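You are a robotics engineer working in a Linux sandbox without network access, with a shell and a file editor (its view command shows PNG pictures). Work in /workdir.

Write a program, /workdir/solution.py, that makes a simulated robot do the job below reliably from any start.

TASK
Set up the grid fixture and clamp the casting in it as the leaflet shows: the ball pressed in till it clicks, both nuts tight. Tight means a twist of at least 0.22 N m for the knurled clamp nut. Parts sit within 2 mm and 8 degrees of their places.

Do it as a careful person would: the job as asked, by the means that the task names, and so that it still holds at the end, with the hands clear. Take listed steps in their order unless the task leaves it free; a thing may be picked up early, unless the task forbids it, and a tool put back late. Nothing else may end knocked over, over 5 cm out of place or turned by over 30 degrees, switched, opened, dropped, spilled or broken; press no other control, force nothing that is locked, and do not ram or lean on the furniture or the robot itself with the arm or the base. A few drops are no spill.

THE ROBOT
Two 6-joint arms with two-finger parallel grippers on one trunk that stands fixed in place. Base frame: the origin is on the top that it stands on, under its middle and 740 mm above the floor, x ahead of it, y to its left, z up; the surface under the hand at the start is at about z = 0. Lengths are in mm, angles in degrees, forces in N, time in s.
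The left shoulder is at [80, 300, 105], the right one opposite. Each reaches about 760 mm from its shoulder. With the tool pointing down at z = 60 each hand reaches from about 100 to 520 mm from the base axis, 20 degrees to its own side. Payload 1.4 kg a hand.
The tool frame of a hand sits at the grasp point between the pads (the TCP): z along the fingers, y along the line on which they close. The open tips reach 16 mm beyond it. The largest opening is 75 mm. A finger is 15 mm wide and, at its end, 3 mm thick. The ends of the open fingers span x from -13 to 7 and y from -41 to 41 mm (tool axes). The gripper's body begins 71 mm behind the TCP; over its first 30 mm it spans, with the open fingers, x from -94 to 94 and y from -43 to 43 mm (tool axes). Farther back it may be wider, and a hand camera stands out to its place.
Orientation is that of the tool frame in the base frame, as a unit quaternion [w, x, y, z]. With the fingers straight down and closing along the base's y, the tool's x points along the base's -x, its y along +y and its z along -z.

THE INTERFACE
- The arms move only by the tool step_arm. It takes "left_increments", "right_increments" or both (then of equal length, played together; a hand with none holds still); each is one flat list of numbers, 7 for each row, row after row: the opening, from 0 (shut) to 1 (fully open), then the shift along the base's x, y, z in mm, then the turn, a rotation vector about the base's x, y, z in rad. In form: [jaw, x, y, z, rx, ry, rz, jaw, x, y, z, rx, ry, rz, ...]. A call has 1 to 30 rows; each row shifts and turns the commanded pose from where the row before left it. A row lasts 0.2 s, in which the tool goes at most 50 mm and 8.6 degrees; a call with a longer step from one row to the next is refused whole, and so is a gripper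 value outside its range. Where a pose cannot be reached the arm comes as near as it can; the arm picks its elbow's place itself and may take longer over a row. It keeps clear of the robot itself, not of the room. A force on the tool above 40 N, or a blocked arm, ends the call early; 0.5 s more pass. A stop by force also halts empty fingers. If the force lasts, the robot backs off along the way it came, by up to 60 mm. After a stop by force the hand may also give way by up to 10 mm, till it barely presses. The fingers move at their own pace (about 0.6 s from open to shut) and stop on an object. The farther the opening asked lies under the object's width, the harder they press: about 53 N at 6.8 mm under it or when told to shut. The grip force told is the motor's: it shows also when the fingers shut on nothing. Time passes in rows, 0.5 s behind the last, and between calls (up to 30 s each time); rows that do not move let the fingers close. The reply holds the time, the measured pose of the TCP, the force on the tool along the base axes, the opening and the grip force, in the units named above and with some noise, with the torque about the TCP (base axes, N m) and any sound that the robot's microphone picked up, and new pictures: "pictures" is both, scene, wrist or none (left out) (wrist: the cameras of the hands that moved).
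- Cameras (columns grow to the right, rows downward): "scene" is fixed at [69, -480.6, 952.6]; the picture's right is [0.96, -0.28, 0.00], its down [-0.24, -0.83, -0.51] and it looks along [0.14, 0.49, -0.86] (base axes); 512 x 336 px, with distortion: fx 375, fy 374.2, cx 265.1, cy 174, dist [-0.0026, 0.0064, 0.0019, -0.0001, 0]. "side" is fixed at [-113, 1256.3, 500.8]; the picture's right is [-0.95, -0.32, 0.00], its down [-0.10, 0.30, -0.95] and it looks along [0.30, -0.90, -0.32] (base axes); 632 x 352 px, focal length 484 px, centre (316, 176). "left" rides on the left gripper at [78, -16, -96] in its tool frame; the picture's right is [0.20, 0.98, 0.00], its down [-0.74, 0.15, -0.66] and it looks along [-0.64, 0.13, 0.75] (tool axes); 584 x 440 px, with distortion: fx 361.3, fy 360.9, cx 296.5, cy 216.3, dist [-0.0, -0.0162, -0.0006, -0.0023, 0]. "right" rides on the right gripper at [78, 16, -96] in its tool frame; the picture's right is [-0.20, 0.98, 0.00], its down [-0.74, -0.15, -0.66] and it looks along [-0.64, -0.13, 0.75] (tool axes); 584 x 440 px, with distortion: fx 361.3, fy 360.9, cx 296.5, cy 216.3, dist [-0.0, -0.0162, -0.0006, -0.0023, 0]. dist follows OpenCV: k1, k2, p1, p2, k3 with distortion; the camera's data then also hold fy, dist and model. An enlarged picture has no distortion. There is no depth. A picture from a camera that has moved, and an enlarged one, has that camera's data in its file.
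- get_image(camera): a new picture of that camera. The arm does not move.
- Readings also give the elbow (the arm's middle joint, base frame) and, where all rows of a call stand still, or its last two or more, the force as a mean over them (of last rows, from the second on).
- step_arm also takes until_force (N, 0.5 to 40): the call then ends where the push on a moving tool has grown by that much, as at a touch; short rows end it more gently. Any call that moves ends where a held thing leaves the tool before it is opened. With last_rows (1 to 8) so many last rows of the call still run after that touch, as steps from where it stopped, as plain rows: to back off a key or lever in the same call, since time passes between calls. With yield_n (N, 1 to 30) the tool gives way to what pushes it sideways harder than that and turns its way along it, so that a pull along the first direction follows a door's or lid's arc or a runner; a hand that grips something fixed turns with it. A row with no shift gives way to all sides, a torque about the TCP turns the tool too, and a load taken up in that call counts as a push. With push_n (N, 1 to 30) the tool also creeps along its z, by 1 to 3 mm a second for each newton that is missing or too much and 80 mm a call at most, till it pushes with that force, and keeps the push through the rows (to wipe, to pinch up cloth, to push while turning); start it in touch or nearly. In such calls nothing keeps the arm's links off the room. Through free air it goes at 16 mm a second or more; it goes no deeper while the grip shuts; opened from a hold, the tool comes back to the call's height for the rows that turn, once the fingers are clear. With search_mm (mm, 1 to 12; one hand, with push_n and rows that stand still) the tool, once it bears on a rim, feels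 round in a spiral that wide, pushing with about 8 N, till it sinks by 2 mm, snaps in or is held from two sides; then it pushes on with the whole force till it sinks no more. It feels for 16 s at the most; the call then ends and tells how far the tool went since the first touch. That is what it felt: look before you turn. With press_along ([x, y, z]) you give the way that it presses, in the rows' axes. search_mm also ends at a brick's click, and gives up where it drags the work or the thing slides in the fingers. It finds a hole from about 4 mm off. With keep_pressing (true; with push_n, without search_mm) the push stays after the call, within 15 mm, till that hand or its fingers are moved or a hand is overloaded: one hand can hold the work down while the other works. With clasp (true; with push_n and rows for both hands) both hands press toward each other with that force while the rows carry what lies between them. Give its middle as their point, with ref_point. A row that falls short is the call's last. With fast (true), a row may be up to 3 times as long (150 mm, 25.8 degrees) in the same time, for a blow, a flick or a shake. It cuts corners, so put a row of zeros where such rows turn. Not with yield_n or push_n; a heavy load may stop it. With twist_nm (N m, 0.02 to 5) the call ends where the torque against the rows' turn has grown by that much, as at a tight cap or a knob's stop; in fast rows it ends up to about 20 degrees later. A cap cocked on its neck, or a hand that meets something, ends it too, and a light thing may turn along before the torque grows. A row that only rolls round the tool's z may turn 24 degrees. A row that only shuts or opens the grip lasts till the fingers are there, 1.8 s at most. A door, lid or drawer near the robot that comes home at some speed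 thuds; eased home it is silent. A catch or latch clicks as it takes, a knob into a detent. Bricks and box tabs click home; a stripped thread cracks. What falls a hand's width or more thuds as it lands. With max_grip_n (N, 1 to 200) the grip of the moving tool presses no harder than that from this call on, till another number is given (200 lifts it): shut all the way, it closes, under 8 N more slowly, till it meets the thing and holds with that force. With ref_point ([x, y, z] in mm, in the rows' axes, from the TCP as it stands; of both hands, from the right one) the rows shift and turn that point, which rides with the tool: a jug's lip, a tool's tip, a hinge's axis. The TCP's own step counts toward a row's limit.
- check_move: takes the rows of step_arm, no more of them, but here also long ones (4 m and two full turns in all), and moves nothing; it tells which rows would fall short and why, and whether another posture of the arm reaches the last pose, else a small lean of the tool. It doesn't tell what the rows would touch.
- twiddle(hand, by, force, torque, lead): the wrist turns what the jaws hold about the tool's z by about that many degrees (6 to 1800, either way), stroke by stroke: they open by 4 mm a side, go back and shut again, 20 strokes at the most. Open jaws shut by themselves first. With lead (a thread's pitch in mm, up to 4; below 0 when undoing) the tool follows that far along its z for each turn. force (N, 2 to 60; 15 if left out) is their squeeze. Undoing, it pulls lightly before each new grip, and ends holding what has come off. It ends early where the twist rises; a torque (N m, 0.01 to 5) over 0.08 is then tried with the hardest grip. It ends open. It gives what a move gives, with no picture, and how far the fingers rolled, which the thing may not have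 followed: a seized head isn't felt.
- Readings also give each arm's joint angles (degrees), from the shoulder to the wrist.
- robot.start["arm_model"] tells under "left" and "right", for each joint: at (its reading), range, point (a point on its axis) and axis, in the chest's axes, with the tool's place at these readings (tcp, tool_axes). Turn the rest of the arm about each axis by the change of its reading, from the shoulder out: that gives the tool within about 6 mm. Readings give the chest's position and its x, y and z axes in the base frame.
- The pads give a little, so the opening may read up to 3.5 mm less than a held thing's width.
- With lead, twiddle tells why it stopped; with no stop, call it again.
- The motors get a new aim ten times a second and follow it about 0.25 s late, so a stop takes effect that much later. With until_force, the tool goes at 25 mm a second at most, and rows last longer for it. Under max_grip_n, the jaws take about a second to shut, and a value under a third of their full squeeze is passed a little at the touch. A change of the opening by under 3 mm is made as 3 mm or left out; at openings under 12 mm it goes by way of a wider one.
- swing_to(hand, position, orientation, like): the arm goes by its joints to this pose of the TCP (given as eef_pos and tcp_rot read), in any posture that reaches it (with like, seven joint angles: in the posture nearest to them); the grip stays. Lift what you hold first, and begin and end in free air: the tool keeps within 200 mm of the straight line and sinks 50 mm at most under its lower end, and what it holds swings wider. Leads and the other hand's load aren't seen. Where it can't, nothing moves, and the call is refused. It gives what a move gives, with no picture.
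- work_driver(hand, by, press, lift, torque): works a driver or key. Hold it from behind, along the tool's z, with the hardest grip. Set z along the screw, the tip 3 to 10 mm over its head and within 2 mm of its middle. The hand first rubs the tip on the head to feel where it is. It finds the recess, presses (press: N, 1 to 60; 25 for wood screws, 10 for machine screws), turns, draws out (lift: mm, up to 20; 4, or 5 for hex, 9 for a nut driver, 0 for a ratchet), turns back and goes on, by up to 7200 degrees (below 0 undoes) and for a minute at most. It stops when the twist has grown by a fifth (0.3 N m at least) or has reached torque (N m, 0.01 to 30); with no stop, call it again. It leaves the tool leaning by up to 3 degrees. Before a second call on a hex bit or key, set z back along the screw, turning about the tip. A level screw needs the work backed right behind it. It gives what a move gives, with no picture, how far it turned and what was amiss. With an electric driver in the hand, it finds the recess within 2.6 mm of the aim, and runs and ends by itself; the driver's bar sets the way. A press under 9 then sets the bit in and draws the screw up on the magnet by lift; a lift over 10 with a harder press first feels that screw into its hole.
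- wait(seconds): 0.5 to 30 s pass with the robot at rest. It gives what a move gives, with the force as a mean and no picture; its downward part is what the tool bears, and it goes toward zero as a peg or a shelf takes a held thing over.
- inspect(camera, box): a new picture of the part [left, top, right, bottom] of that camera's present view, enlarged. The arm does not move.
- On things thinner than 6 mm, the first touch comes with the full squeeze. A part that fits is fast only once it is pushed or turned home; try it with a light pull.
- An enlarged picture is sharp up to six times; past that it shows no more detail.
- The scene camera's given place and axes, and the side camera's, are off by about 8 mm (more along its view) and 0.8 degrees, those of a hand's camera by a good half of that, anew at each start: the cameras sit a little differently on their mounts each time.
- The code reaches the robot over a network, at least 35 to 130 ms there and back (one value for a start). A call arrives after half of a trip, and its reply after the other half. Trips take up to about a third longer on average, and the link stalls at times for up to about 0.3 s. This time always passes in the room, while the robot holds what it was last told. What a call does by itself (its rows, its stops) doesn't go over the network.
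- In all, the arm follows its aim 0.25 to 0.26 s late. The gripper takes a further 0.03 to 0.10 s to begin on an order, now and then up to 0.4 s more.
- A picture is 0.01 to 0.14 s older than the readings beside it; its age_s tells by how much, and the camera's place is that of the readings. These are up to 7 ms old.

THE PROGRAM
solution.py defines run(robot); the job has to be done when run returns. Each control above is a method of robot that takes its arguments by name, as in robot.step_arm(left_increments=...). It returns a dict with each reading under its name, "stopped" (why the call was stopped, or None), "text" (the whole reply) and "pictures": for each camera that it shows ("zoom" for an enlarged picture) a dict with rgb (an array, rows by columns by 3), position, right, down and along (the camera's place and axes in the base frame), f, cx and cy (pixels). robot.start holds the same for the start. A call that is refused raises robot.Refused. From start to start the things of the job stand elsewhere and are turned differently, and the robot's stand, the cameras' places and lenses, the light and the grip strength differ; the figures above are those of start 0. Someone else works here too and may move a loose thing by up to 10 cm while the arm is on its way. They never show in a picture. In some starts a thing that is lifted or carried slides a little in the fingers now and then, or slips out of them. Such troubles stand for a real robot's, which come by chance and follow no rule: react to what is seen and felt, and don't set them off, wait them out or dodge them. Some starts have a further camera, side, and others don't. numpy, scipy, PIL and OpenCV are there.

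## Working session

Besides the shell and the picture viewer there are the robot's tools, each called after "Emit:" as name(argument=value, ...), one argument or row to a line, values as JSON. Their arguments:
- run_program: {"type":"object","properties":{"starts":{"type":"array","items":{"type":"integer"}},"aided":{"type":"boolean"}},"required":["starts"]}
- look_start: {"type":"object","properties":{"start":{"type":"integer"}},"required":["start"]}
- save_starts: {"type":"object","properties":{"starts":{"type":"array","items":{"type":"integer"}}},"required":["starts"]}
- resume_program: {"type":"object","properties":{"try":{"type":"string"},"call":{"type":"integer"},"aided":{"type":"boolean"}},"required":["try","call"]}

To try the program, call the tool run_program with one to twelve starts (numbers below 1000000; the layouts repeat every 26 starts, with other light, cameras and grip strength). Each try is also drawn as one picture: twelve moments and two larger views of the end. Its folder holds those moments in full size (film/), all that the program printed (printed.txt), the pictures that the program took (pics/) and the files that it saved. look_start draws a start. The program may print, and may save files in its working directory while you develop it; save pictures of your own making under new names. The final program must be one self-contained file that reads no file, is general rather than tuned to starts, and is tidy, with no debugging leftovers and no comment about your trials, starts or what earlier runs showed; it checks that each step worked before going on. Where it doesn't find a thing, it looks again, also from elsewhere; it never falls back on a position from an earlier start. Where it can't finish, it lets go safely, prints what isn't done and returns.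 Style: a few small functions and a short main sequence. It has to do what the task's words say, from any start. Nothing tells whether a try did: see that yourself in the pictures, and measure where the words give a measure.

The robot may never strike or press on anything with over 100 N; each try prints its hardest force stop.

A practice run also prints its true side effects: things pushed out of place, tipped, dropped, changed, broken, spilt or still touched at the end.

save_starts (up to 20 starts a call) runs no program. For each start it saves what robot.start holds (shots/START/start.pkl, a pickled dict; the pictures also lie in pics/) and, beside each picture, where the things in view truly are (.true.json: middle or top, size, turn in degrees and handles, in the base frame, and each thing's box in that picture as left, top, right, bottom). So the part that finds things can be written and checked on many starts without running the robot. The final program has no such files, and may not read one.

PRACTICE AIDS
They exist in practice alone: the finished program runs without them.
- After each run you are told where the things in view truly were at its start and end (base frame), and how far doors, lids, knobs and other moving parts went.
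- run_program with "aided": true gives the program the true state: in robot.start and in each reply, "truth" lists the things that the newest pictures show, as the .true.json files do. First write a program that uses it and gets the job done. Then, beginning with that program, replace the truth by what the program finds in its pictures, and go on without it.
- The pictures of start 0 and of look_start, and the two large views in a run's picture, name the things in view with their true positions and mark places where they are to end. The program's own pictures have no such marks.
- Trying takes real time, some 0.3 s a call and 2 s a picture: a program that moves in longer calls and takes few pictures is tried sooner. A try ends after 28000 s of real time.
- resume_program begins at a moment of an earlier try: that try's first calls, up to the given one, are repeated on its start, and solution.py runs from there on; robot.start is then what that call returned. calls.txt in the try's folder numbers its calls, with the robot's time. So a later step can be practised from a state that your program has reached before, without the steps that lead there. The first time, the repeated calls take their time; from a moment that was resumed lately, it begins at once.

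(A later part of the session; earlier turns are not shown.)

```bash
cd /workdir/dev; cat src/90_job.py; cat build.py; cat ed.py
```

```text
# ---------------------------------------------------------------- pressing and screwing

SEAT, TIGHT, THREAD = -6.7, 0.37, 1.25  # the nut's last offset, the twist as read, and the pitch


def press_home(cell, ball):
    """Presses on top of the ball, with the fingertips a little apart, till it clicks."""
    costs = grip_costs(cell, ball, raised(ball.pose, 30), grip_table(BALL)[:-2])
    costs += 60 * np.abs(TILTS)[:, None] + CHANCE.random(costs.shape)
    side, tilt, spin = np.unravel_index(costs.argmin(), costs.shape)
    touch = shift(26 * Z) @ turn(2, SPINS[spin]) @ turn(1, TILTS[tilt]) @ DOWN @ shift(-23.4 * Z)
    arm = cell.arms[side]
    arm.opening = OPEN
    cell.hover(arm, ball.pose @ touch, 20)
    tool = sight_seated(cell, arm, ball)[0] @ touch
    arm.opening = 6
    arm.settle(raised(tool, 5), 0.7)
    for push in np.arange(0, 40, 2.5):
        arm.glide(raised(tool, [-2, -2]), 0.6, 2, push, 15 * Z)
        note("  press", push, tw(arm.tool, tool), arm.read("wrist_force"), arm.read("grip_width"))
        if arm.clicked or arm.read("wrist_force")[2] > 32 or norm(difference(arm.tool, tool)[:3]) > 6:
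            break
    arm.slide(tool, -5, HOVER, tail=2)
    ball.done = any(arm.clicked for arm in cell.arms)
    if not ball.done:
        confirm(cell, ball, arm)
        raise Trouble("the ball did not click")


def best_stroke(cell, nut):
    """The arm and the grips, five degrees apart, of a long clockwise stroke round the nut."""
    spins, offers = DEG * np.arange(720, -1, -5), []
    for arm, tilt in itertools.product(cell.arms, DEG * np.arange(-30, 31, 5)):
        grips = grip_pose(NUT, np.full(len(spins), tilt), spins)
        q, above = (arm.joints_at(raised(cell.plate @ nut.place @ grips, z)) for z in (SEAT, HOVER))
        free = np.minimum(joint_room(q), joint_room(above)) > 5 * DEG
        free[free] = arm.gaps(q[free], cell.obstacles(arm, nut), NUT.width + 20) > 3
        for first, end in np.flatnonzero(np.diff(np.r_[0, free, 0])).reshape(-1, 2):
            spare, merit = max(0, end - first - 40) // 2, min(end - first, 40) - 0.5 * abs(tilt) / DEG
            offers.append((merit + CHANCE.random(), arm, grips[first + spare:end - spare]))
    if not offers:
        raise Trouble("no hand can turn the nut")
    return max(offers, key=lambda offer: offer[0])[1:]


def firm_stroke(arm, tools, last_twist):
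    """Turns on in steps that shorten as the twist grows; gives the last step and the greatest twist."""
    step, twists = 0, [min(last_twist, 0.2)]
    while step < len(tools) - 1 and twists[-1] < TIGHT:
        ahead = tools[step + 1:step + (4 if max(twists[-3:]) < 0.13 else 2)]
        arm.play(arm.joints_at(np.array([*ahead, ahead[-1], ahead[-1]])))
        step += len(ahead)
        twists.append(arm.read("wrist_torque")[2])
        note("    firm", step, twists[-1], tw(arm.tool, tools[step]), arm.read("grip_width"))
        if norm(difference(arm.tool, tools[step])[:3]) > 4 or not arm.grips(NUT.width):
            break
    return step, max(twists)


def tighten(cell, nut):
    """Runs a nut down its stud, stroke by stroke, till it is seen low and has twice been felt firm."""
    arm, grips = best_stroke(cell, nut)
    note("stroke", arm.name, len(grips), np.round(np.arccos(-grips[0, 2, 2]) / DEG))
    arm.opening, twist, firm = NUT.width + 20, 0.0, 0
    cell.hover(arm, nut.pose @ grips[0])
    place, offset = sight_seated(cell, arm, nut)
    arm.slide(raised(place, offset[2]) @ grips[0], HOVER, 0, shake=1.1)
    for turns in np.arange(0, 12, len(grips) / 72):
        tools = raised(place, offset[2]) @ grips
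        if turns > 3 and offset[2] > -0.5:
            nut.place = None
            raise Trouble("the nut did not take the thread")
        arm.set_jaws(0)
        if not arm.grips(NUT.width) or not sits_well(nut, offset):
            raise Trouble("the nut is not where it should be")
        if offset[2] - SEAT > 0.8 + THREAD * len(grips) / 72:
            step, twist = len(tools) - 1, 0.0
            arm.glide(raised(tools, -2), 0.6, 1)
        else:
            step, twist = firm_stroke(arm, tools, twist)
        arm.set_jaws(NUT.width + 20)
        arm.glide(tools[step::-1], 0.7, 6)
        arm.aim = arm.joints
        place, offset = sight_seated(cell, arm, nut)
        firm += int(twist >= TIGHT) + int(twist >= 0.3)
        if firm >= 3 and offset[2] - SEAT < 0.8:
            nut.done = True
            return arm.rise()
    raise Trouble("the nut did not come tight")


# ---------------------------------------------------------------- the job

def recover(cell):
    """After a trouble, takes the busy hand clear and looks again at what it was working on."""
    for arm in cell.arms:
        if arm.part:
            cell.busy_at = arm.tool[:3, 3]
        if arm.part or arm.gaps(arm.joints[None], cell.floors + cell.hulls()).min() < 25:
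            with suppress(Trouble):
                arm.let_go(arm.read("grip_width") + 10)
    for part in cell.unfinished():
        with suppress(Trouble):
            confirm(cell, part)


def advance(cell, kind, whim):
    """Does the next thing that the parts of this kind need."""
    unfinished = cell.unfinished()
    if unfinished:
        (press_home if kind is BALL else tighten)(cell, unfinished[0])
    else:
        cell.search(kind)
        carry(cell, choose_leg(cell, kind, whim))


def fit_all(cell, kind):
    """Fits every part of a kind; after each trouble the grips are varied more."""
    troubles = []
    for _ in range(30):
        if len(troubles) < 10 and not cell.finished(kind):
            try:
                advance(cell, kind, 3 * len(troubles))
            except Trouble as trouble:
                note("TROUBLE", trouble)
                troubles.append(trouble)
                recover(cell)
    if not cell.finished(kind):
        raise troubles[-1] if troubles else Trouble(f"the {kind.name} did not reach its place")


def run(robot):
    cell = Cell(robot)
    try:
        cell.survey()
        for kind in KINDS:
            fit_all(cell, kind)
        print("The fixture is set up and the casting is clamped.")
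    except Trouble as trouble:
        print(f"Stopped: {trouble}. Not done:", ", ".join(kind.name for kind in KINDS if not cell.finished(kind)))
    for arm in cell.arms:
        with suppress(Trouble):
            cell.park(arm)
import sys,glob,re,os
d=os.path.dirname(os.path.abspath(__file__))
s=''.join(open(f).read() for f in sorted(glob.glob(d+'/src/*.py')))
if sys.argv[1:]==['final']:
    s=re.sub(r'(?m)^ *note\(.*\n','',s).rstrip()+'\n'
else:
    for f in sys.argv[1:]:
        if ':' not in f: s+='\n'+open(f).read()
    s+=open(d+'/rec.py').read()
    for f in sys.argv[1:]:
        if ':' in f: s=s.replace('RESUME=None',f"RESUME=('/workdir/runs/{f.split(':')[0]}/log.pkl',{f.split(':')[1]})")
compile(s,'s','exec');open(d+'/../solution.py','w').write(s)
def sub(f,a,b):
    import glob
    f=glob.glob(f'/workdir/dev/src/{f}*')[0]
    s=open(f).read();assert s.count(a)==1,(f,a,s.count(a));open(f,'w').write(s.replace(a,b))
```

```bash
cd /workdir/dev; cat src/60_arm.py src/80_plan.py
```

```text
# ---------------------------------------------------------------- moving an arm

DITHER = DEG * np.array([0.5, 1, -1, 1, 0.8, 0.5])  # about the joints' dead bands
STIFFNESS = np.array([80, 80, 80, 16, 12, 10])  # of the joints, in N m to a radian
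OPEN, HOVER = 75.0, 42.0


def raised(tool, heights):
    return shift(np.multiply.outer(heights, Z)) @ tool


class Arm:
    """One arm: its last readings, its motors' aim and the part that it holds."""

    def __init__(self, robot, side, calibration):
        self.robot, self.side, self.calibration = robot, side, calibration
        self.name = "left" if side > 0 else "right"
        self.reading, self.opening, self.clicked = robot.start, OPEN, False
        self.part, self.held, self.snags = None, None, []  # held is the part's pose in the tool frame
        self.aim, self.rest = self.joints, DEG * np.array([65 * side, -15, 88, 76, 0, 0])
        self.gains = balance(robot.start["pictures"][self.name]["rgb"])

    def read(self, key):
        return np.array(self.reading[f"{self.name}_{key}"], float)

    @property
    def errors(self):
        return self.calibration.errors(self.side)

    @property
    def joints(self):
        pose = shift(self.read("eef_pos"))
        pose[:3, :3] = Rotation.from_quat(np.roll(self.read("tcp_rot"), -1)).as_matrix()
        return joints_for(self.side, pose, 1.0)

    @property
    def lead(self):
        return np.clip((self.aim - self.joints) / (0.3 * DEG), -1, 1)

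    @property
    def tool(self):
        return true_tool(self.side, self.errors, self.joints, self.lead)

    @property
    def load(self):
        return [solid.moved(self.held) for solid in self.part.kind.hull] if self.part else []

    def grips(self, width=None):
        """Whether the fingers are shut on something so wide, or else on the part that they took."""
        width = width or self.part.kind.span(inv(self.held))
        return abs(self.read("grip_width") - width + 0.5) < 3.5 and self.read("grip_force") > 10

    def joints_at(self, tools):
        q = joints_for(self.side, inv(true_base(self.side, self.errors)) @ tools)
        return q - joint_errors(self.errors, q)

    def parked(self):
        """The room that the arm takes at rest, with a margin."""
        elbow, _, tool = links(self.side, self.rest)
        return [box(65, 65, -264, 55).moved(elbow), box(125, 75, -215, 35, (0, 0)).moved(tool),
                box(85, 65, -55, 300, (-30, 0)).moved(elbow @ turn(1, self.rest[2]))]

    def gaps(self, q, obstacles, opening=None, load=None):
        """How far the arm, its hand and its load stay from the obstacles at each row of joint angles."""
        tools, elbows = true_tool(self.side, self.errors, q), links(self.side, q)[0]
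        solids = hand(self.side, opening or self.opening) + (self.load if load is None else load)
        return np.min([gaps_between(solids, tools, obstacles),
                       gaps_between(solids, inv(elbows) @ tools, [UPPER_ARM]),
                       gaps_between([WRIST], tools @ shift(-44, 0, 0) @ turn(2, -q[:, 5]), obstacles),
                       gaps_between([FOREARM], elbows @ turn(1, q[:, 2]), obstacles)], 0)

    def snag(self, what):
        """Remembers where the hand is, so that such poses are shunned, and gives the trouble to raise."""
        self.snags.append(self.tool)
        return Trouble(f"the {self.name} arm: {what}")

    def call(self, control, **arguments):
        try:
            self.reading = {**self.reading, **getattr(self.robot, control)(**arguments)}
        except self.robot.Refused as refusal:
            raise Trouble(f"the {self.name} arm refused: {refusal}") from None
        self.clicked |= any(sound in self.reading["text"] for sound in ("snap", "click"))

    def rows(self, stations, step=35.0):
        """Rows of joint angles from the present aim through the stations."""
        rows = [self.aim]
        for q in stations:
            poses = links(self.side, np.linspace(rows[-1], q, 9))[2]
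            rates = 8 * np.array([difference(*pair) for pair in zip(poses[1:], poses)])
            count = max(norm(rates[:, :3], axis=1).max() / step, norm(rates[:, 3:], axis=1).max() / (7.5 * DEG))
            rows.extend(np.linspace(rows[-1], q, int(count) + 2)[1:])
        return np.array(rows[1:])

    def increments(self, rows):
        poses = links(self.side, np.vstack([self.aim, rows]))[2]
        steps = [[self.opening / OPEN, *difference(*pair)] for pair in zip(poses[1:], poses)]
        return {f"{self.name}_increments": np.ravel(steps).tolist()}

    def admits(self, stations):
        """Whether the robot finds that it can pass through these joint angles without meeting itself."""
        rows = np.linspace([self.aim, *stations[:-1]], stations, 30 // len(stations) + 1, axis=1)[:, 1:]
        self.call("check_move", **self.increments(np.vstack(rows)))
        return "fall short" not in self.reading["text"]

    def play(self, rows, leeway=0.0):
        """Steps through rows of joint angles; it is a trouble to fall short of them by more than the leeway."""
        if not np.isfinite(rows).all():
            raise Trouble(f"the {self.name} arm can't reach that far")
        for first in range(0, len(rows), 30):
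            self.call("step_arm", pictures="none", **self.increments(rows[first:first + 30]))
            stop, short = self.reading["stopped"], "out of reach" in self.reading["text"]
            goal = rows[first:first + 30][-1]
            self.aim = self.joints if stop or short else goal
            if stop or norm(difference(*links(self.side, np.array([self.aim, goal]))[2])[:3]) > leeway:
                raise self.snag(stop or "a pose was out of reach")

    def set_jaws(self, opening):
        self.opening = opening
        self.play(np.array([self.aim] * 4), np.inf)

    def travel(self, goal, obstacles):
        """Goes to these joint angles, with the arm raised or bent aside as the obstacles need."""
        needed = min(25, self.gaps(np.array([self.aim, goal]), obstacles).min() - 1)
        lifts = np.outer([0, 6, 12, 20, 30], [0, -1, 0, 0, 0, 0])
        sizes = np.outer(np.linspace(8, 30, 80), [0.5, 1, 1, 1, 0.5, 0])
        gap, route = -np.inf, None
        for detour in DEG * np.vstack([lifts, CHANCE.normal(size=(80, 6)) * sizes]):
            ends = np.clip([self.aim + detour, goal + detour], *(LIMITS + [[4 * DEG], [-4 * DEG]]))
            stations = [*ends, goal] if detour.any() else [goal]
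            rows = self.rows(stations, 15)
            if joint_room(rows).min() >= min(0, joint_room(self.aim)):
                least = self.gaps(rows, obstacles).min()
                if least > gap and self.admits(stations):
                    gap, route = least, stations
            if gap >= needed:
                break
        if gap < min(needed, 8):
            raise Trouble(f"the {self.name} hand has no free way")
        self.play(self.rows(route + [goal]), 25)

    def glide(self, tools, shake=1.0, tail=8, push=0.0, at=11 * Z, leeway=0.0):
        """Follows the poses with a tremor that overcomes the joints' friction and dies away at the end.

        push adds so many newtons straight down at a point of the tool, by way of the joints' springs.
        """
        goals = self.joints_at(np.array(tools))
        heights = (links(self.side, goals[-1] + 1e-3 * np.eye(7, 6))[2] @ np.r_[at, 1])[:, 2]
        goals = goals - np.multiply.outer(push, (heights[:6] - heights[6]) / STIFFNESS)
        shakes = np.r_[[shake] * len(goals), np.linspace(shake, 0.35, tail), 0]
        shakes *= (-1) ** np.arange(len(shakes))
        rows = np.vstack([goals, [goals[-1]] * (tail + 1)]) + shakes[:, None] * DITHER
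        self.play(np.vstack([self.rows(rows[:1], 10), rows[1:]]) if np.isfinite(rows).all() else rows, leeway)

    def settle(self, tool, tolerance=np.inf):
        """Comes to rest at a near pose in free air, and takes the rest as the new aim."""
        miss = np.inf
        for _ in range(3):
            self.glide([tool], 1.4, 19, leeway=15)
            last, miss = miss, norm(self.tool[:3, 3] - tool[:3, 3])
            if miss > max(0.6 * last, 6):
                raise self.snag("something is in its way")
            self.aim = self.joints
            if miss < tolerance:
                break

    def slide(self, tool, start, end, **style):
        """Glides straight up or down between two heights over a pose."""
        self.glide(raised(tool, np.linspace(start, end, int(abs(end - start) / 5) + 2)[1:]), **style)

    def rise(self):
        """Lifts the hand clear, as far as the arm reaches straight up."""
        tools = raised(self.tool, np.linspace(0, HOVER, 8))
        room = joint_room(self.joints_at(tools))
        self.glide(tools[:max(1, np.cumprod(room >= min(room[0], DEG)).sum())], tail=3)

    def let_go(self, opening):
        self.part = None
        self.set_jaws(min(opening, OPEN))
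        self.rise()
        self.aim = self.joints

    def look(self):
        self.call("get_image", camera=self.name)
        return self.picture(self.reading["pictures"][self.name])

    def close_up(self, part):
        """An enlarged picture of a part."""
        whole = self.picture(self.robot.start["pictures"][self.name])
        span = 3 * max(solid.radius for solid in part.kind.hull) + 25
        half = whole.size / 2 * np.clip(span * whole.scale(part.body) / whole.size[1], 1 / 6, 1)
        middle = np.clip(whole.project(part.body), half, whole.size - half)
        self.call("inspect", camera=self.name, box=np.r_[middle - half, middle + half].round().astype(int).tolist())
        return self.picture(self.reading["pictures"]["zoom"])

    def picture(self, data):
        picture = Picture(data, self.gains)
        picture.side, picture.joints, picture.width = self.side, (self.joints, self.lead), self.read("grip_width")
        return self.calibration.place(picture)


# ---------------------------------------------------------------- choosing grips

TILTS, SPINS = DEG * np.arange(-175, 185, 5), DEG * np.arange(0, 360, 10)


def grip_pose(kind, tilt, spin):
    """The tool in the part's frame. A tilt turns it about the line on which the fingers close."""
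    bend = np.sin(2 * np.abs(tilt))[..., None]
    return (shift(kind.grip + 2 * bend * Z) @ turn(2, spin) @ turn(1, tilt) @ DOWN
            @ shift((-11 - 1.5 * np.abs(bend)) * Z))


def grip_table(kind):
    """All grips, by tilt and spin; two more rows take a lying part by its ends."""
    endwise = shift(np.mean(kind.ends) * Z) @ turn(2, SPINS) @ turn(0, DEG * np.array([[90], [-90]])) @ shift(-9 * Z)
    return np.vstack([grip_pose(kind, *np.meshgrid(TILTS, SPINS, indexing="ij")), endwise])


def elbow_room(cell, arm, part, pose, q, opening):
    """The gaps of a hand that is open round the part at this pose; it may all but touch what the part rests on."""
    under = [floor for floor in cell.floors if floor.top == cell.level(pose[:3, 3])]
    beside = [solid for solid in cell.obstacles(arm, part) if solid not in under]
    under += [CASTING.hull[0].moved(pose)] * (part.kind is CASTING)
    return np.minimum(arm.gaps(q, beside, opening, []), 3 * arm.gaps(q, under, opening, []) + 6)


def snag_costs(arm, tools):
    """The cost of poses that are like those at which something went wrong."""
    return sum(np.maximum(24 - 36 * norm(tools[:, :3, :3] - snag[:3, :3], axis=(1, 2)), 0)
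               * (norm(tools[:, :2, 3] - snag[:2, 3], axis=1) < 40) for snag in arm.snags)


def grip_costs(cell, part, pose, grips, hover=HOVER):
    """How awkward these grips, all of one span, are for each arm with the part at this pose; inf if they can't be."""
    tools, opening = pose @ grips.reshape(-1, 4, 4), part.kind.opening(grips[0, 0])
    upright = (tools[:, 2, 2] < -0.5) & (np.abs(tools[:, 2, 1]) < 0.36)
    costs = np.full((2, len(tools)), np.inf)
    for arm, row in zip(cell.arms, costs):
        q, above = (arm.joints_at(raised(tools[upright], z)) for z in (0, hover))
        room = np.minimum(joint_room(q), joint_room(above)) / DEG
        index, q, above, room = (values[room > 2] for values in (np.flatnonzero(upright), q, above, room))
        gaps = elbow_room(cell, arm, part, pose, q, opening)
        to_robot = np.minimum(arm.gaps(q, STANDS, opening, []), arm.gaps(above, STANDS, OPEN, []))
        row[index] = np.where(gaps > -3, 80 / np.clip(gaps, 0.5, 16) - 40 * np.minimum(gaps, 0)
                              + 2 * np.maximum(20 - to_robot, 0) + 40 / np.minimum(room, 12)
                              + 12 * (1 + tools[index, 2, 2]) + 40 * np.abs(tools[index, 2, 1])
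                              + 0.5 * np.abs(q[:, 5]) + snag_costs(arm, tools[index]), np.inf)
    return costs.reshape(2, *grips.shape[:2])


def spin_costs(kind):
    """The cost of gripping with one spin and putting down with another.

    A round part needs no certain spin. A strap that is gripped askew turns into line with the fingers.
    """
    skew = np.abs(wrapped(SPINS[:, None] - SPINS))
    if kind is STRAP:
        return np.where((skew < 35 * DEG) & (np.abs(np.sin(SPINS)) < 0.01), 50 * skew, np.inf)
    return np.where(kind.round | (skew < DEG), 0, np.inf)


def stopovers(cell, part):
    """Free poses on the bench or the plate where the part can be put down for a new grip."""
    kind, poses = part.kind, []
    spots = [(x, y, -TOP) for x in range(-240, 241, 60) for y in (-150, -215)]
    for x, y, z in spots + [(x, y, 0) for x in (-105, -45, 15) for y in (-45, 45)]:
        for lying, rest in enumerate(kind.rests[:2]):
            turns = [0] if kind.round and not lying else np.arange(8) * np.pi / 4
            poses += [cell.plate @ shift(x, y, z) @ turn(2, angle) @ rest for angle in turns if lying or z < 0]
    poses = np.array(poses)
    return poses[gaps_between(kind.hull, raised(poses, 8), cell.obstacles(cell.arms[0], part)) > 7]


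@dataclass
class Leg:
    """One carry: which arm grips which part how, and where it puts it."""
    cost: float
    arm: Arm
    part: Part
    grip: np.ndarray     # the tool in the part's frame, before the fingers shut
    release: np.ndarray  # the tool in the target's frame
    target: np.ndarray
    place: np.ndarray    # the target in the plate's frame; None for a stopover


def plan_legs(cell, part, place, stops, whim):
    """For each way to grip the part, the first carry of the best way to the place with up to so many stopovers."""
    kind, spins, grips = part.kind, spin_costs(part.kind), grip_table(part.kind)
    targets = [cell.plate @ place, *(stopovers(cell, part) if stops else [])]
    hovers = [HOVER, kind.entry + 25] + [HOVER] * (len(targets) - 1)
    costs = np.array([np.hstack([grip_costs(cell, part, pose, rows, hover) for rows in (grips[:-2], grips[-2:])])
                      for pose, hover in zip([part.pose, *targets], hovers)])
    costs += whim * CHANCE.random(costs.shape)
    taking, costs = costs[0], costs[1:]
    onward = np.r_[0, np.full(len(targets) - 1, np.inf)]
    for _ in range(stops):
        putting = (costs + onward[:, None, None, None]).min(0)
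        onward[1:] = (costs[1:] + (putting[:, :, None] + spins).min(-1)).min((1, 2, 3))
        onward[1:] += [10 + 15 * (cell.level(pose[:3, 3]) > 0) for pose in targets[1:]]
    putting = costs + onward[:, None, None, None]
    total = taking[..., None] + spins + putting.min(0)[:, :, None]
    for side, tilt, first in np.argwhere(total.min(-1) < np.inf):
        last = total[side, tilt, first].argmin()
        stop = putting[:, side, tilt, last].argmin()
        yield Leg(total[side, tilt, first, last], cell.arms[side], part, grips[tilt, first], grips[tilt, last],
                  targets[stop], None if stop else place)


def cheapest(cell, legs, limit=np.inf):
    """The cheapest of the legs that the robot admits, or None."""
    return next((leg for leg in sorted(legs, key=lambda leg: leg.cost) if leg.cost < limit
                 and cell.admits(leg.arm, leg.part.pose @ leg.grip)
                 and cell.admits(leg.arm, leg.target @ leg.release)), None)


def choose_leg(cell, kind, whim):
    """The best next carry for any loose part of this kind; whim varies the choice."""
    loose = cell.loose(kind)
    if not loose:
        raise Trouble(f"no loose {kind.name} is to be seen")
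    loose = [part for part in loose if cell.floors[1].distance(part.body[None] * [1, 1, 0]) < 0] or loose
    for stops, limit in ((0, 70 + 2 * whim), (2, np.inf)):
        pairs = itertools.product(loose, cell.free_places(kind))
        if leg := cheapest(cell, [leg for pair in pairs for leg in plan_legs(cell, *pair, stops, whim)], limit):
            note("leg", kind.name, np.round(leg.cost), leg.arm.name, "from", leg.part.body, round(leg.part.pose[2, 2]), "tilt", round(np.arccos(-(leg.part.pose @ leg.grip)[2, 2]) / DEG), "to", leg.target[:3, 3], round(leg.target[2, 2]), "tilt", round(np.arccos(-(leg.target @ leg.release)[2, 2]) / DEG), "span", kind.span(leg.grip))
            return leg
    cell.busy_at = loose[0].body
    cell.parts.remove(loose[0])
    raise Trouble(f"the {kind.name} can't be gripped where it lies")
```

```bash
cd /workdir/dev; cat src/70_cell.py; cat src/00_head.py
```

```text
# ---------------------------------------------------------------- looking round the bench

def grid(*ranges):
    """Every combination of the values, as one flat array for each range."""
    return [values.ravel() for values in np.meshgrid(*ranges, indexing="ij")]


class Cell:
    """Both arms and all that is known of the bench."""

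    def __init__(self, robot):
        self.calibration = Calibration()
        self.arms = [Arm(robot, side, self.calibration) for side in (1, -1)]
        self.floors, self.parts, self.glimpses, self.busy_at = [TABLE], [], [], None
        # Until they are seen, the things on the bench and behind it are given ample room.
        self.furniture = [box(400, 2000, 0, 300, (785, 0)).moved(turn(2, angle) @ shift(120 * abs(angle), 0, 0))
                          for angle in (-0.8, 0, 0.8)] + [CLUTTER]

    @property
    def plate(self):
        return self.calibration.plate()

    def hulls(self, but=None):
        return [solid for part in self.parts if part is not but for solid in part.hull]

    def obstacles(self, arm, but=None):
        return self.floors + STANDS + self.furniture + self.hulls(but) + self.other(arm).parked()

    def other(self, arm):
        return self.arms[arm.side > 0]

    def level(self, points):
        """The height of the bench, the plate or the block under these points."""
        flat = points[..., None, :] * [1, 1, 0]
        return np.max([(floor.distance(flat) < 1e-6) * floor.top for floor in self.floors], 0)

    def hover(self, arm, tool, height=HOVER):
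        """Brings a hand to rest straight over a pose."""
        self.go(arm, arm.joints_at(raised(tool, height)))
        arm.settle(raised(tool, height))

    def park(self, arm):
        if np.abs(arm.aim - arm.rest).max() > 5 * DEG:
            arm.travel(arm.rest, self.obstacles(arm))

    def go(self, arm, q):
        """Parks the other arm and takes this one to the joint angles."""
        self.park(self.other(arm))
        arm.travel(q, self.obstacles(arm))

    def admits(self, arm, tool):
        """Whether the robot lets a hand come down on this pose, which is in doubt near its own body."""
        above, q = arm.joints_at(raised(tool, [HOVER, 0]))
        if arm.gaps(np.array([above, q]), STANDS + self.other(arm).parked(), OPEN).min() >= FAR:
            return True
        self.park(self.other(arm))
        sway = 2.5 * DITHER
        return arm.admits([np.r_[q[0], arm.rest[1:]], above + sway, q + sway, q - sway, above - sway])

    def viewpoints(self, arm, point, distance):
        """Joint angles at which the hand's camera sees the point, and how slanted each view is."""
        azimuth, slant, spin = grid(DEG * np.arange(0, 360, 30), DEG * np.array([8, 20, 32, 44, 55]),
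                                    DEG * np.arange(0, 360, 20))
        cameras = shift(point) @ turn(2, azimuth) @ turn(1, slant) @ shift(0, 0, distance) @ DOWN @ turn(2, spin)
        q = arm.joints_at(cameras @ turn(0, -14 * DEG) @ inv(true_mount(arm.side, arm.errors)))
        keep = (joint_room(q) > 6 * DEG) & (q[:, 2] > 45 * DEG) & (np.abs(q[:, [0, 4]]) < [1.9, 1.1]).all(1)
        for solid in STANDS:
            keep &= ~solid.hides(cameras[:, :3, 3], point + 30 * Z, 15)
        keep[keep] = arm.gaps(q[keep], self.obstacles(arm)) > 30
        return q[keep], slant[keep]

    def look_at(self, point):
        """A picture of this point by whichever hand sees it well, or None."""
        offers = [(abs(slant / DEG - 22) + 8 * norm(q - arm.aim) + 0.1 * distance + 10 * CHANCE.random(), arm, q)
                  for arm in self.arms for distance in (340, 420)
                  for q, slant in zip(*self.viewpoints(arm, point, distance))]
        return self.photograph(*min(offers, key=lambda offer: offer[0])[1:]) if offers else None

    def photograph(self, arm, q):
        """A picture from these joint angles, or None. If it shows the plate, it adds to the calibration."""
        arm.opening = OPEN
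        try:
            self.go(arm, q)
            arm.play(np.array([q] * 3))
        except Trouble:
            note("no photo")
            return None
        picture = arm.look()
        guess = spot_plate(picture)
        if guess is not None:
            fit = fit_pose(picture, PLATE, guess, [5] * 3 + [2 * DEG] * 3, 1.5)
            note("plate", arm.name, round(fit.support, 2), fit.count, tw(fit.pose, self.plate))
            if fit.support > 0.6:
                self.calibration.add_view(picture, fit)
        return self.calibration.place(picture)

    def find_plate(self):
        for x, y in itertools.product((350, 250, 450), (-100, 100, -300, 300)):
            self.look_at(np.array([x, y, 0.0]))
            if self.calibration.plate_known:
                self.furniture = [WALL.moved(self.plate), tent(700).moved(self.plate @ shift(0, 110, -TOP)), CLUTTER]
                return
        raise Trouble("the plate is not to be seen")

    def calibrate(self, arm):
        """Views the plate from postures that differ as much as they can."""
        q = np.vstack([self.viewpoints(arm, self.plate[:3, 3], distance)[0] for distance in (240, 300, 360, 420)])
        novelty, pictures = 100 - norm(q - arm.aim, axis=1), []
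        while len(q) and len(self.calibration.views[arm.side]) < 7 and len(pictures) < 12:
            chosen = q[novelty.argmax()]
            novelty = np.minimum(novelty, norm((q - chosen) * [2, 1, 1, 1, 1, 0.7], axis=1))
            pictures.append(self.photograph(arm, chosen))
        return [picture for picture in pictures if picture]

    def sweep(self, start, pictures=()):
        """Yields pictures of every stretch of the bench that those given don't show, from the start outwards."""
        spots = apply(self.plate, CHART[5:-25:10, 2::10].reshape(-1, 3))
        reach = np.hypot(spots[:, 0] - 60, np.abs(spots[:, 1]) - 300)
        spots = spots[(reach > 90) & (reach < 660) & (norm(spots, axis=1) > 90) & (spots[:, 0] > 0)]
        for picture in pictures:
            spots = spots[~picture.shows(spots, STANDS, 30)]
        while len(spots):
            gaps = norm(spots - spots[norm(spots - start, axis=1).argmin()], axis=1)
            picture = self.look_at(spots[gaps < 200].mean(0))
            note("sweep", len(spots), spots[gaps < 200].mean(0), picture and picture.side)
            spots = spots[(gaps > 50) & ~(picture.shows(spots, STANDS, 30) if picture else gaps < 100)]
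            if picture:
                yield picture

    def chart(self, picture, points, screens):
        """The picture's colours at points of the plate's frame, and whether each point is seen."""
        points = apply(self.plate, points)
        return picture.sample(picture.project(points)), picture.shows(points, screens)

    def find_furniture(self, pictures):
        """Places the leaflet and the wooden block."""
        plate = [solid.moved(self.plate) for solid in PLATE.solids]
        paper = wood = 0
        for picture in pictures:
            colours, seen = self.chart(picture, CHART, STANDS + plate)
            paper += seen * (1.5 * greyness(colours) - 0.5)
            colours, seen = self.chart(picture, CHART + BLOCK.top * Z, STANDS + plate)
            wood += seen * (2 * likeness(colours, "wood") - 1)
        blocks = match_outline(np.clip(wood, -1, 1), BLOCK, DEG * np.arange(0, 180, 2), 0.7)
        feet = match_outline(np.clip(paper, -1, 1), box(210, 50, 0, 1, (0, 50)), DEG * np.arange(-30, 31), 0.4)
        note("furniture", [(pose[:2, 3], heading(pose[:, 0]) / DEG) for pose in [*blocks[:1], *feet[:1]]])
        self.floors = [TABLE, plate[0]] + [BLOCK.moved(self.plate @ pose) for pose in blocks[:1]]
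        leaflet = [tent(215).moved(self.plate @ pose) for pose in feet[:1]]
        self.furniture = [WALL.moved(self.plate), *plate[1:], *leaflet]

    def round_parts(self, picture, screens):
        """Yields the parts that are told by their colour."""
        rings = empty_rings(picture, self.plate)
        for kind in PEGS + [NUT]:
            for pixel in blobs(picture, kind.paint, rings):
                guesses = []
                for floor in self.floors:
                    point = picture.on_level([pixel], floor.top + 12)
                    charted = (np.abs(apply(inv(self.plate), point)[0, :2]) < -CHART[0, 0, :2]).all()
                    if charted and self.level(point) == floor.top and picture.shows(point, screens, 12):
                        guesses += postures(kind, picture, pixel, floor.top)
                if guesses:
                    yield best_fit(picture, kind, guesses, 4)

    def dark_parts(self, picture, screens, lost):
        """Yields the parts that are grey against the bench, or dark against the plate or the block.

        One of the kind that is lost may also lie on top of what is on the plate.
        """
        levels = self.level(apply(self.plate, CHART))
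        colours, seen = self.chart(picture, CHART + np.multiply.outer(levels + 10, Z), screens)
        value = colours.max(2)
        lightest = cv2.dilate(value * ((levels > 0) & seen), np.ones((31, 31)))
        dark = np.where(levels > 0, np.clip(6 - 10 * value / (lightest + 1), -1, 1), greyness(colours))
        for kind in (CASTING, STRAP):
            least = 0.9 - 0.3 * (kind is lost) * (levels == TOP)
            for pose in self.plate @ match_outline(seen * dark, kind.hull[0], DEG * np.arange(0, 180, 10), least):
                level, ray = self.level(pose[:3, 3]), (picture.eye - pose[:3, 3]) / picture.eye[2]
                heights = [0, 14, 25] if kind is lost and level == TOP else [0]
                yield best_fit(picture, kind, [shift(height * ray) @ raised(pose, level) for height in heights], 7)

    def twin(self, part):
        """The known part, if any, that takes up the same room."""
        near = min(self.parts, key=lambda other: norm(other.body - part.body), default=None)
        return near if near and norm(near.body - part.body) < (17 if near.kind.round else 25) else None

    def take_stock(self, picture, lost=None):
        """Brings the loose parts up to date with a picture."""
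        screens = STANDS + self.furniture + self.floors[1:] + self.other(picture).parked()
        screens += [solid for part in self.parts if part.seated for solid in part.hull]
        for part in self.parts:
            if not part.seated and picture.shows(part.body[None] + 3 * Z, screens + self.hulls(part), 30):
                part.support *= 1 if best_fit(picture, part.kind, [part.pose], 6).support > 0.3 else 0.7
        self.parts = [part for part in self.parts if part.seated or part.support > 0.4]
        for new in [*self.round_parts(picture, screens), *self.dark_parts(picture, screens, lost)]:
            old = self.twin(new)
            if not old:
                (self.parts if new.support > 0.5 else self.glimpses).append(new)
            elif not old.seated and new.support > old.support and new.kind is old.kind:
                old.pose, old.support = new.pose, new.support
            elif not old.seated and new.support > old.support:
                self.parts[self.parts.index(old)] = new
        self.parts = [part for part in self.parts
                      if part.seated or self.level(part.body) != TOP or part in self.loose(part.kind)]

    def survey(self):
        """Calibrates the arms on the plate and finds everything on the bench."""
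        for arm in self.arms:
            arm.play(arm.rows([np.r_[arm.aim[0], arm.rest[1:]], arm.rest]))
        self.find_plate()
        pictures = [picture for arm in self.arms[::-1] for picture in self.calibrate(arm)]
        self.calibration.pin_plate()
        self.busy_at = self.plate[:3, 3]
        pictures += self.sweep(2000 * Y, [self.calibration.place(picture) for picture in pictures])
        self.find_furniture([self.calibration.place(picture) for picture in pictures])
        for picture in pictures:
            self.take_stock(picture)
        note("stock", *[f"\n   {p.kind.name} {p.support:.2f} {p.body} {p.pose[2, 2]:.0f}" for p in self.parts])

    def free_places(self, kind):
        return [place for place in kind.places if not any(part.place is place for part in self.parts)]

    def unfinished(self):
        return [part for part in self.parts if part.seated and not part.done]

    def finished(self, kind):
        return sum(part.kind is kind and part.done for part in self.parts) == len(kind.places)

    def loose(self, kind):
        """The best attested loose parts of a kind, as many as are still needed."""
        parts = [part for part in self.parts if part.kind is kind and not part.seated]
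        return sorted(parts, key=lambda part: -part.support)[:len(self.free_places(kind))]

    def search(self, kind):
        """Looks for missing parts of a kind, from where a hand was last busy outwards.

        If none is seen for sure, the likeliest glimpse of one is followed up.
        """
        start, self.glimpses = self.busy_at * [1, 1, 0], []
        pictures = itertools.chain(filter(None, map(self.look_at, [start] * 2)), self.sweep(start))
        while len(self.loose(kind)) < len(self.free_places(kind)) and (picture := next(pictures, None)):
            self.take_stock(picture, kind)
        glimpses = [part for part in self.glimpses if part.kind is kind and part.support > 0.2 and not self.twin(part)]
        if not self.loose(kind):
            self.parts += sorted(glimpses, key=lambda part: part.support)[-1:]


"""Sets up the grid fixture and clamps the casting in it, in the leaflet's order.

The plate's hole grid calibrates both arms. Every part is measured in the hand
camera before it is gripped, again in the fingers, and once more in its place.
Poses are 4 x 4 matrices, lengths mm and angles radians; the table is z = 0.
"""
import itertools
from contextlib import suppress
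from copy import copy
from dataclasses import dataclass, field, replace

import cv2
import numpy as np
from scipy.spatial.transform import Rotation

DEG = np.pi / 180
Y, Z = np.eye(3)[1:]
CHANCE = np.random.default_rng(0)


class Trouble(Exception):
    """A step did not work."""


# ---------------------------------------------------------------- geometry

def shift(*offset):
    offset = np.asarray(offset[0] if len(offset) == 1 else offset, float)
    pose = np.tile(np.eye(4), offset.shape[:-1] + (1, 1))
    pose[..., :3, 3] = offset
    return pose


def turn(axis, angle):
    """Rotation about the x (0), y (1) or z (2) axis; takes arrays of angles."""
    pose = np.tile(np.eye(4), np.shape(angle) + (1, 1))
    i, j = (axis + 1) % 3, (axis + 2) % 3
    pose[..., i, i] = pose[..., j, j] = np.cos(angle)
    pose[..., j, i] = np.sin(angle)
    pose[..., i, j] = -np.sin(angle)
    return pose


def motion(twist):
    """Pose from a shift and a rotation vector."""
    pose = shift(twist[:3])
    pose[:3, :3] = Rotation.from_rotvec(twist[3:]).as_matrix()
    return pose


def difference(pose, origin):
    """The shift and rotation vector, in the outer frame, that lead from origin to pose."""
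    rotation = Rotation.from_matrix(pose[:3, :3] @ origin[:3, :3].T)
    return np.r_[pose[:3, 3] - origin[:3, 3], rotation.as_rotvec()]


def nudged(pose, twist):
    """The inverse of difference."""
    return shift(pose[:3, 3]) @ motion(twist) @ shift(-pose[:3, 3]) @ pose


def apply(pose, points):
    return np.asarray(points, float) @ np.swapaxes(pose[..., :3, :3], -1, -2) + (
        pose[..., None, :3, 3] if pose.ndim > 2 else pose[:3, 3])


def unit(vector):
    return vector / (np.linalg.norm(vector, axis=-1, keepdims=True) + 1e-12)


def heading(vector):
    return np.arctan2(vector[1], vector[0])


def wrapped(angle):
    return (angle + np.pi) % (2 * np.pi) - np.pi


inv, norm = np.linalg.inv, np.linalg.norm
DOWN = turn(1, np.pi)
```

```bash
cd /workdir/dev; cat src/40_kin.py src/20_parts.py; cat sm.py
```

```text
# ---------------------------------------------------------------- kinematics

LIMITS = DEG * np.array([[-145, -88, 30, -88, -80, -118], [145, 118, 175, 88, 80, 118]])
# An arm's errors: its base (5), joint zeros, joint play, joint sag and camera mount (6 each).
ERROR_SIZES = np.r_[[3] * 3, [1.2 * DEG] * 2, DEG * np.array([2, 1.5, 1.5, 3, 2, 3]),
                    [0.12 * DEG] * 6, [0.4 * DEG] * 6, [4] * 3, [0.5 * DEG] * 3]


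def shoulder(side):
    return np.array([60, 300 * side, 105.0])


def links(side, q):
    """The frames of the elbow, the wrist and the tool."""
    elbow = shift(shoulder(side)) @ turn(2, q[..., 0]) @ shift(20, 0, 0)
    elbow = elbow @ turn(1, q[..., 1]) @ shift(0, 0, 264)
    wrist = elbow @ turn(1, q[..., 2]) @ shift(-60, 0, 245) @ turn(1, q[..., 3]) @ shift(0, 0, 74)
    return elbow, wrist, wrist @ turn(0, q[..., 4]) @ turn(2, q[..., 5]) @ shift(44, 0, 166.3)


def joints_for(side, tool, stretch=0.99):
    """The joint angles that give a tool pose; NaN beyond the arm's length."""
    x, y, z = np.moveaxis((tool @ [-44, 0, -166.3, 1])[..., :3] - shoulder(side), -1, 0)
    yaw = np.arctan2(y, x)
    local = turn(2, -yaw) @ tool
    pitch = np.arctan2(local[..., 0, 2], local[..., 2, 2]) % (2 * np.pi)
    out, up = np.hypot(x, y) - 20 - 74 * np.sin(pitch), z - 74 * np.cos(pitch)
    forearm = np.hypot(60, 245)
    cosine = (out ** 2 + up ** 2 - 264 ** 2 - forearm ** 2) / (2 * 264 * forearm)
    bend = np.arccos(np.where(np.abs(cosine) < stretch, cosine, np.nan))
    lift = np.arctan2(out, up) - np.arctan2(forearm * np.sin(bend), 264 + forearm * cosine)
    bend = bend + np.arctan2(60, 245)
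    return np.stack([yaw, lift, bend, pitch - lift - bend, np.arcsin(np.clip(-local[..., 1, 2], -1, 1)),
                     np.arctan2(local[..., 1, 0], local[..., 1, 1])], -1)


def joint_room(q):
    """How far the joints are from their limits and from bringing the wrist over the shoulder."""
    out = 20 + np.sin(np.cumsum(q[..., 1:4], -1) - [0, 0.24, 0]) @ [264, 252, 74]
    room = np.minimum(q - LIMITS[0], LIMITS[1] - q).min(-1)
    return np.nan_to_num(np.minimum(room, (out - 70) / 300), nan=-1.0)


def nominal_mount(side):
    mount = shift(78.2, -16.3 * side, -96.4)
    mount[:3, :3] = Rotation.from_matrix([[0.2032 * side, -0.7386, -0.6428],
                                          [0.9791, 0.1534 * side, 0.1333 * side],
                                          [0, -0.6565, 0.7544]]).as_matrix()
    return mount


def true_base(side, errors):
    tilt = turn(0, errors[..., 3]) @ turn(1, errors[..., 4])
    return shift(shoulder(side) + errors[..., :3]) @ tilt @ shift(-shoulder(side))


def joint_errors(errors, q, lead=0.0):
    """True less read joint angles; lead tells which way each motor was last driven."""
    slopes = np.sin(np.cumsum(q[..., 1:4], -1) - [0, 0.24, 0])
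    none = np.zeros(q.shape[:-1])
    load = np.stack([none, 0.7 * (slopes[..., 0] + slopes[..., 1]), slopes[..., 1], slopes[..., 2],
                     np.sin(q[..., 4]), none], -1)
    return errors[..., 5:11] + errors[..., 11:17] * lead + errors[..., 17:23] * load


def true_tool(side, errors, q, lead=0.0):
    return true_base(side, errors) @ links(side, q + joint_errors(errors, q, lead))[2]


def true_mount(side, errors):
    tilt = turn(0, errors[..., 26]) @ turn(1, errors[..., 27]) @ turn(2, errors[..., 28])
    return nominal_mount(side) @ shift(errors[..., 23:26]) @ tilt


def small_twists(poses):
    """Shift and rotation vector of poses that lie near the identity."""
    spin = (poses - np.swapaxes(poses, -1, -2))[..., [2, 0, 1], [1, 2, 0]] / 2
    return np.concatenate([poses[..., :3, 3], spin], -1)


def in_camera(picture, fit, noise):
    """A fit as the camera's pose in the thing's frame, with a matrix that whitens its error."""
    back = picture.pose[:3, :3].T
    lever = np.cross(np.eye(3), picture.eye - fit.pose[:3, 3]).T
    rates = np.block([[back, back @ lever], [0 * back, back]])
    spread = rates @ inv(fit.weight + np.diag([1e-3] * 3 + [1] * 3)) @ rates.T
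    return inv(fit.pose) @ picture.pose, np.linalg.cholesky(inv(spread + np.diag(noise) ** 2)).T


class Calibration:
    """Both arms' errors and the plate's place, fitted to views of the plate."""

    NOISE = np.array([0.35] * 3 + [0.08 * DEG] * 3)

    def __init__(self):
        self.values, self.plate_known = np.zeros(2 * len(ERROR_SIZES) + 3), False
        self.sizes = np.r_[ERROR_SIZES, ERROR_SIZES, 100, 100, 1]
        self.priors, self.views = self.values.copy(), {1: [], -1: []}

    def errors(self, side, values=None):
        values = self.values if values is None else values
        return values[..., :len(ERROR_SIZES)] if side > 0 else values[..., len(ERROR_SIZES):-3]

    def plate(self, values=None):
        values = self.values if values is None else values
        return shift(values[..., -3:] * [1, 1, 0] + TOP * Z) @ turn(2, values[..., -1])

    def place(self, picture):
        """Gives a picture its camera's pose, as now reckoned."""
        errors = self.errors(picture.side)
        picture.tool = true_tool(picture.side, errors, *picture.joints)
        picture.pose = picture.tool @ true_mount(picture.side, errors)
        picture.screens = [solid.moved(picture.tool) for solid in fingers(picture.width)]
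        return picture

    def add_view(self, picture, fit):
        if not self.plate_known:
            self.values[-3:] = self.priors[-3:] = *fit.pose[:2, 3], heading(fit.pose[:, 0])
            self.plate_known = True
        self.views[picture.side].append((*picture.joints, *in_camera(picture, fit, self.NOISE)))
        self.solve()

    def pin_plate(self):
        """Keeps the plate where it is now reckoned, so that places found so far stay valid."""
        self.priors[-3:], self.sizes[-3:] = self.values[-3:], (0.01, 0.01, 1e-4)

    def misfits(self, values):
        """Whitened errors, six to an observation, for each row of values."""
        rows, values = [], values[:, None]
        for side in (1, -1):
            if self.views[side]:
                errors = self.errors(side, values)
                q, lead, seen, whiten = map(np.array, zip(*self.views[side]))
                off = inv(self.plate(values) @ seen) @ true_tool(side, errors, q, lead) @ true_mount(side, errors)
                rows.append((whiten @ small_twists(off)[..., None])[..., 0])
        return np.concatenate(rows, 1)

    def solve(self):
        steps = np.diag(self.sizes * 1e-3)
        for _ in range(2):
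            misfits = self.misfits(self.values + np.vstack([0 * steps[0], steps]))
            sizes = norm(misfits[0], axis=1, keepdims=True)
            misfits = (misfits / np.hypot(1, sizes / max(5, 2 * np.median(sizes)))).reshape(len(misfits), -1)
            rates = (misfits[1:] - misfits[0]) / 1e-3
            pull = rates @ misfits[0] + (self.values - self.priors) / self.sizes
            self.values = self.values - self.sizes * np.linalg.solve(rates @ rates.T + np.eye(len(rates)), pull)


# ---------------------------------------------------------------- the things

PITCH, TOP, SHANK = 30.0, 22.0, 14.0
RINGS = {"yellow": [(-2, 0), (0, -1), (2, 0)], "blue": [(-1, 1), (1, 1)],
         "red": [(-4, 0), (4, 0)], "green": [(3, -2)]}
STUDS, STUD_TOP = [(-3, 0), (3, 0)], 42.0
HOLES = np.array([(i, j) for i in range(-4, 5) for j in range(-2, 3) if (i, j) not in STUDS])
PLATE = Shape([box(140, 80, -TOP, 0), box(162, 11, -TOP, -13)]
              + [rod(4.2, 0, STUD_TOP, at=PITCH * np.array(at)) for at in STUDS],
              [spot(5.1, 0, "dark", at, 16) for at in PITCH * HOLES])
TABLE, BLOCK = box(2000, 2000, -200, 0), box(95, 46, 0, 18)
WALL, CLUTTER = box(2000, 200, -TOP, 900, (0, 610)), box(2000, 2000, 0, 85)
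STANDS = [rod(62, 0, 70), rod(45, 0, 600, at=(-15, 0))] + [
    solid for at in ((60, 300), (60, -300))
    for solid in (box(37, 101, 0, 8, at), rod(42, 0, 60, at=at), rod(55, 60, 160, at=at))]
UPPER_ARM, FOREARM = box(38, 40, -264, 30), box(60, 40, -30, 275, (-30, 0))
WRIST = box(65, 32, -215, -135, (-32, 0))


def tent(half_width):
    """A standing card such as the leaflet; its foot lies along x and it leans towards y."""
    return Solid(box(half_width, 100, 0, 1, (0, 100)).rings[0],
                 box(half_width, 35, 270, 271, (0, 165)).rings[0], "unseen")


@dataclass(eq=False)
class Kind:
    """A sort of part. Its frame's z is up and its origin lies on the face that it is seated on."""
    name: str
    paint: str
    shape: Shape
    hull: list
    leans: tuple       # the degrees by which it may be tipped over when it rests on the bench
    places: list       # its poses on the plate
    width: float       # across its axis
    grip: tuple        # the point between the fingertips
    entry: float       # how far above its place it first meets something
    round: bool = True

    @property
    def rests(self):
        points = np.vstack([solid.points for solid in self.shape.solids])
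        return [shift(0, 0, -apply(pose, points)[:, 2].min()) @ pose for pose in turn(1, DEG * np.array(self.leans))]

    @property
    def ends(self):
        return self.hull[0].points[:, 2].min(), self.hull[-1].top

    def span(self, grip):
        """The part's width between the fingers; grip is the tool in the part's frame."""
        return self.width if abs(grip[2, 1]) < 0.5 else np.ptp(self.ends)

    def opening(self, grip):
        """The least opening that is safe round the part."""
        return self.span(grip) + (18 if self is STRAP else 8)


def peg(name, paint, radius, height, head, leans=(0, 90)):
    """A part with a steel shank for a ringed hole, a painted body and a steel head."""
    top = max(solid.top for solid in head) + 3 * (paint == "green")
    solids = [rod(4, -SHANK, 1 - SHANK, "steel", top_radius=5), rod(5, 1 - SHANK, 0, "steel"),
              rod(radius, 0, height, paint), *head]
    return Kind(name, paint, Shape(solids), [rod(5, -SHANK, 0), rod(radius, 0, top)], leans,
                [shift(PITCH * i, PITCH * j, 0) for i, j in RINGS[paint]], 2 * radius, (0, 0, 7), SHANK)


def mirrored(half):
    return half + [(x, -y) for x, y in half[::-1]]


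FLANGE = [(y, x) for x, y in mirrored([(-41, 18), (-13, 71), (13, 71), (41, 38)])]
BAR = mirrored([(-41, 12), (22, 12), (34, 6)])
PAD = peg("rest pad", "yellow", 11, 11.2, [rod(8.3, 11.2, 13.7, "steel")], (0, 90, 180, 67, 124))
PIN = peg("locating pin", "blue", 9, 13, [rod(4, 13, 24.5, "steel"), rod(4, 24.5, 27, "steel", top_radius=1.5)])
POST = peg("heel post", "red", 9, 21, [rod(4, 21, 27, "steel"), rod(4, 27, 29, "steel", top_radius=2.7)])
BALL = peg("tooling ball", "green", 9, 12.2, [rod(3.6, 12.2, 19, "steel"), Sphere(8, 26)])
CASTING = Kind("casting", "dark",
               Shape([prism(FLANGE, 0, 8, "dark"), rod(22, 8, 26, "dark")],
                     [spot(15, 26, "dark"), spot(21.8, 26, "bright", count=36)]
                     + [spot(radius, 8, paint, (x, 30)) for x in (-30, 30)
                        for radius, paint in ((4.4, "dark"), (8.2, "bright"))]),
               [prism(FLANGE, 0, 8), rod(22, 8, 26)], (0,), [shift(0, 0, 14)], 44, (0, 0, 16), 13, False)
STRAP = Kind("strap clamp", "dark",
             Shape([prism(BAR, 0, 12, "dark")], [spot(4.6, 12, "dark", (x, 0)) for x in (-30, 0)]),
             [prism(BAR, 0, 12)], (0,), [shift(-90, 0, 21), shift(90, 0, 21) @ turn(2, np.pi)],
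             24, (-10, 0, 7), STUD_TOP - 21, False)
NUT = Kind("clamp nut", "brass",
           Shape([rod(9.9, 0, 8.5, "brass"), rod(15.8, 8.5, 19.3, "brass")], [spot(4.3, 20, "dark")]),
           [rod(16, 0, 20)], (0, 90, 180, 54), [shift(-90, 0, 40), shift(90, 0, 40)], 32, (0, 0, 14), STUD_TOP - 40)
PEGS = [PAD, PIN, POST, BALL]
KINDS = PEGS + [CASTING, STRAP, NUT]


@dataclass(eq=False)
class Part:
    kind: Kind
    pose: np.ndarray
    support: float = 0.0
    place: np.ndarray = None  # on the plate, once the part is seated
    done: bool = False        # seen in its place, and pressed in or tightened if need be

    @property
    def seated(self):
        return self.place is not None

    @property
    def body(self):
        return apply(self.pose, self.kind.grip)

    @property
    def hull(self):
        return [solid.moved(self.pose) for solid in self.kind.hull]


def fingers(width):
    """The two fingers in the tool frame."""
    solids = []
    for side in (1, -1):
        rings = [[(x, side * (width / 2 + y), z) for x, y in
                  ((front, inner), (front, outer), (back, outer), (back, inner))]
                 for z, back, front, inner, outer in
                 ((16, -6, 6.5, 0, 3), (-9, -28, 7, 0.7, 7.5), (-40, -55, 7.5, 1.7, 18),
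                  (-49, -75, 7.5, 2, 21), (-53, -95, 7.5, 2, 22))]
        solids += [Solid(low, high, "unseen" if low[0][2] < 0 else "finger")
                   for low, high in zip(rings, rings[1:])]
    return solids


def hand(side, width):
    """The fingers, the gripper's body, its motor and the camera on its stalk."""
    return fingers(width) + [box(51, max(42, width / 2 + 22), -86, -53, (-44, 0)),
                             rod(30, -200, -86, at=(-44, 0)), box(55, 10, -127, -100, (30, -10 * side)),
                             rod(16, -121, -91, at=(87, -18 * side))]


"""Summary of runs: python3 sm.py 025"""
import sys,glob,re,numpy as np
for d in sorted(sum((glob.glob(f'/workdir/runs/{a}*') for a in sys.argv[1:]),[])):
    try: T=open(d+'/notes.txt').read().split('\n')
    except OSError: continue
    g=lambda p:[l for l in T if re.search(p,l)]
    sup=lambda p,i:[float(re.search(p+r'[a-z ]* ((?:-?[\d.]+ ?)+)',l).group(1).split()[i]) for l in g(p)]
    tries=[];n=0
    for l in T:
        if ' down ' in l: n+=1
        if ' leg ' in l and n: tries.append(n);n=0
    tries.append(n)
    mn=lambda v:min(v) if v else None
    print(d[14:],'tries',''.join(map(str,tries)),'legs',len(g(r'\] leg')),'min loose',mn(sup(r'\] loose',1)),'held',mn(sup(r'\]   held',0)),'plate',mn(sup(r'\]   plate',0)),'seated',mn(sup(r'\]   seated',0)),'press',[l.split()[3] for l in g(' press ')][-1:],'stock',len(g(r'^   [a-z]')))
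    for l in g(r'TROUBLE|REFUSED|Traceback|Error|no photo|heard: (?!snap)')[:12]: print('     ',l[:170])
```

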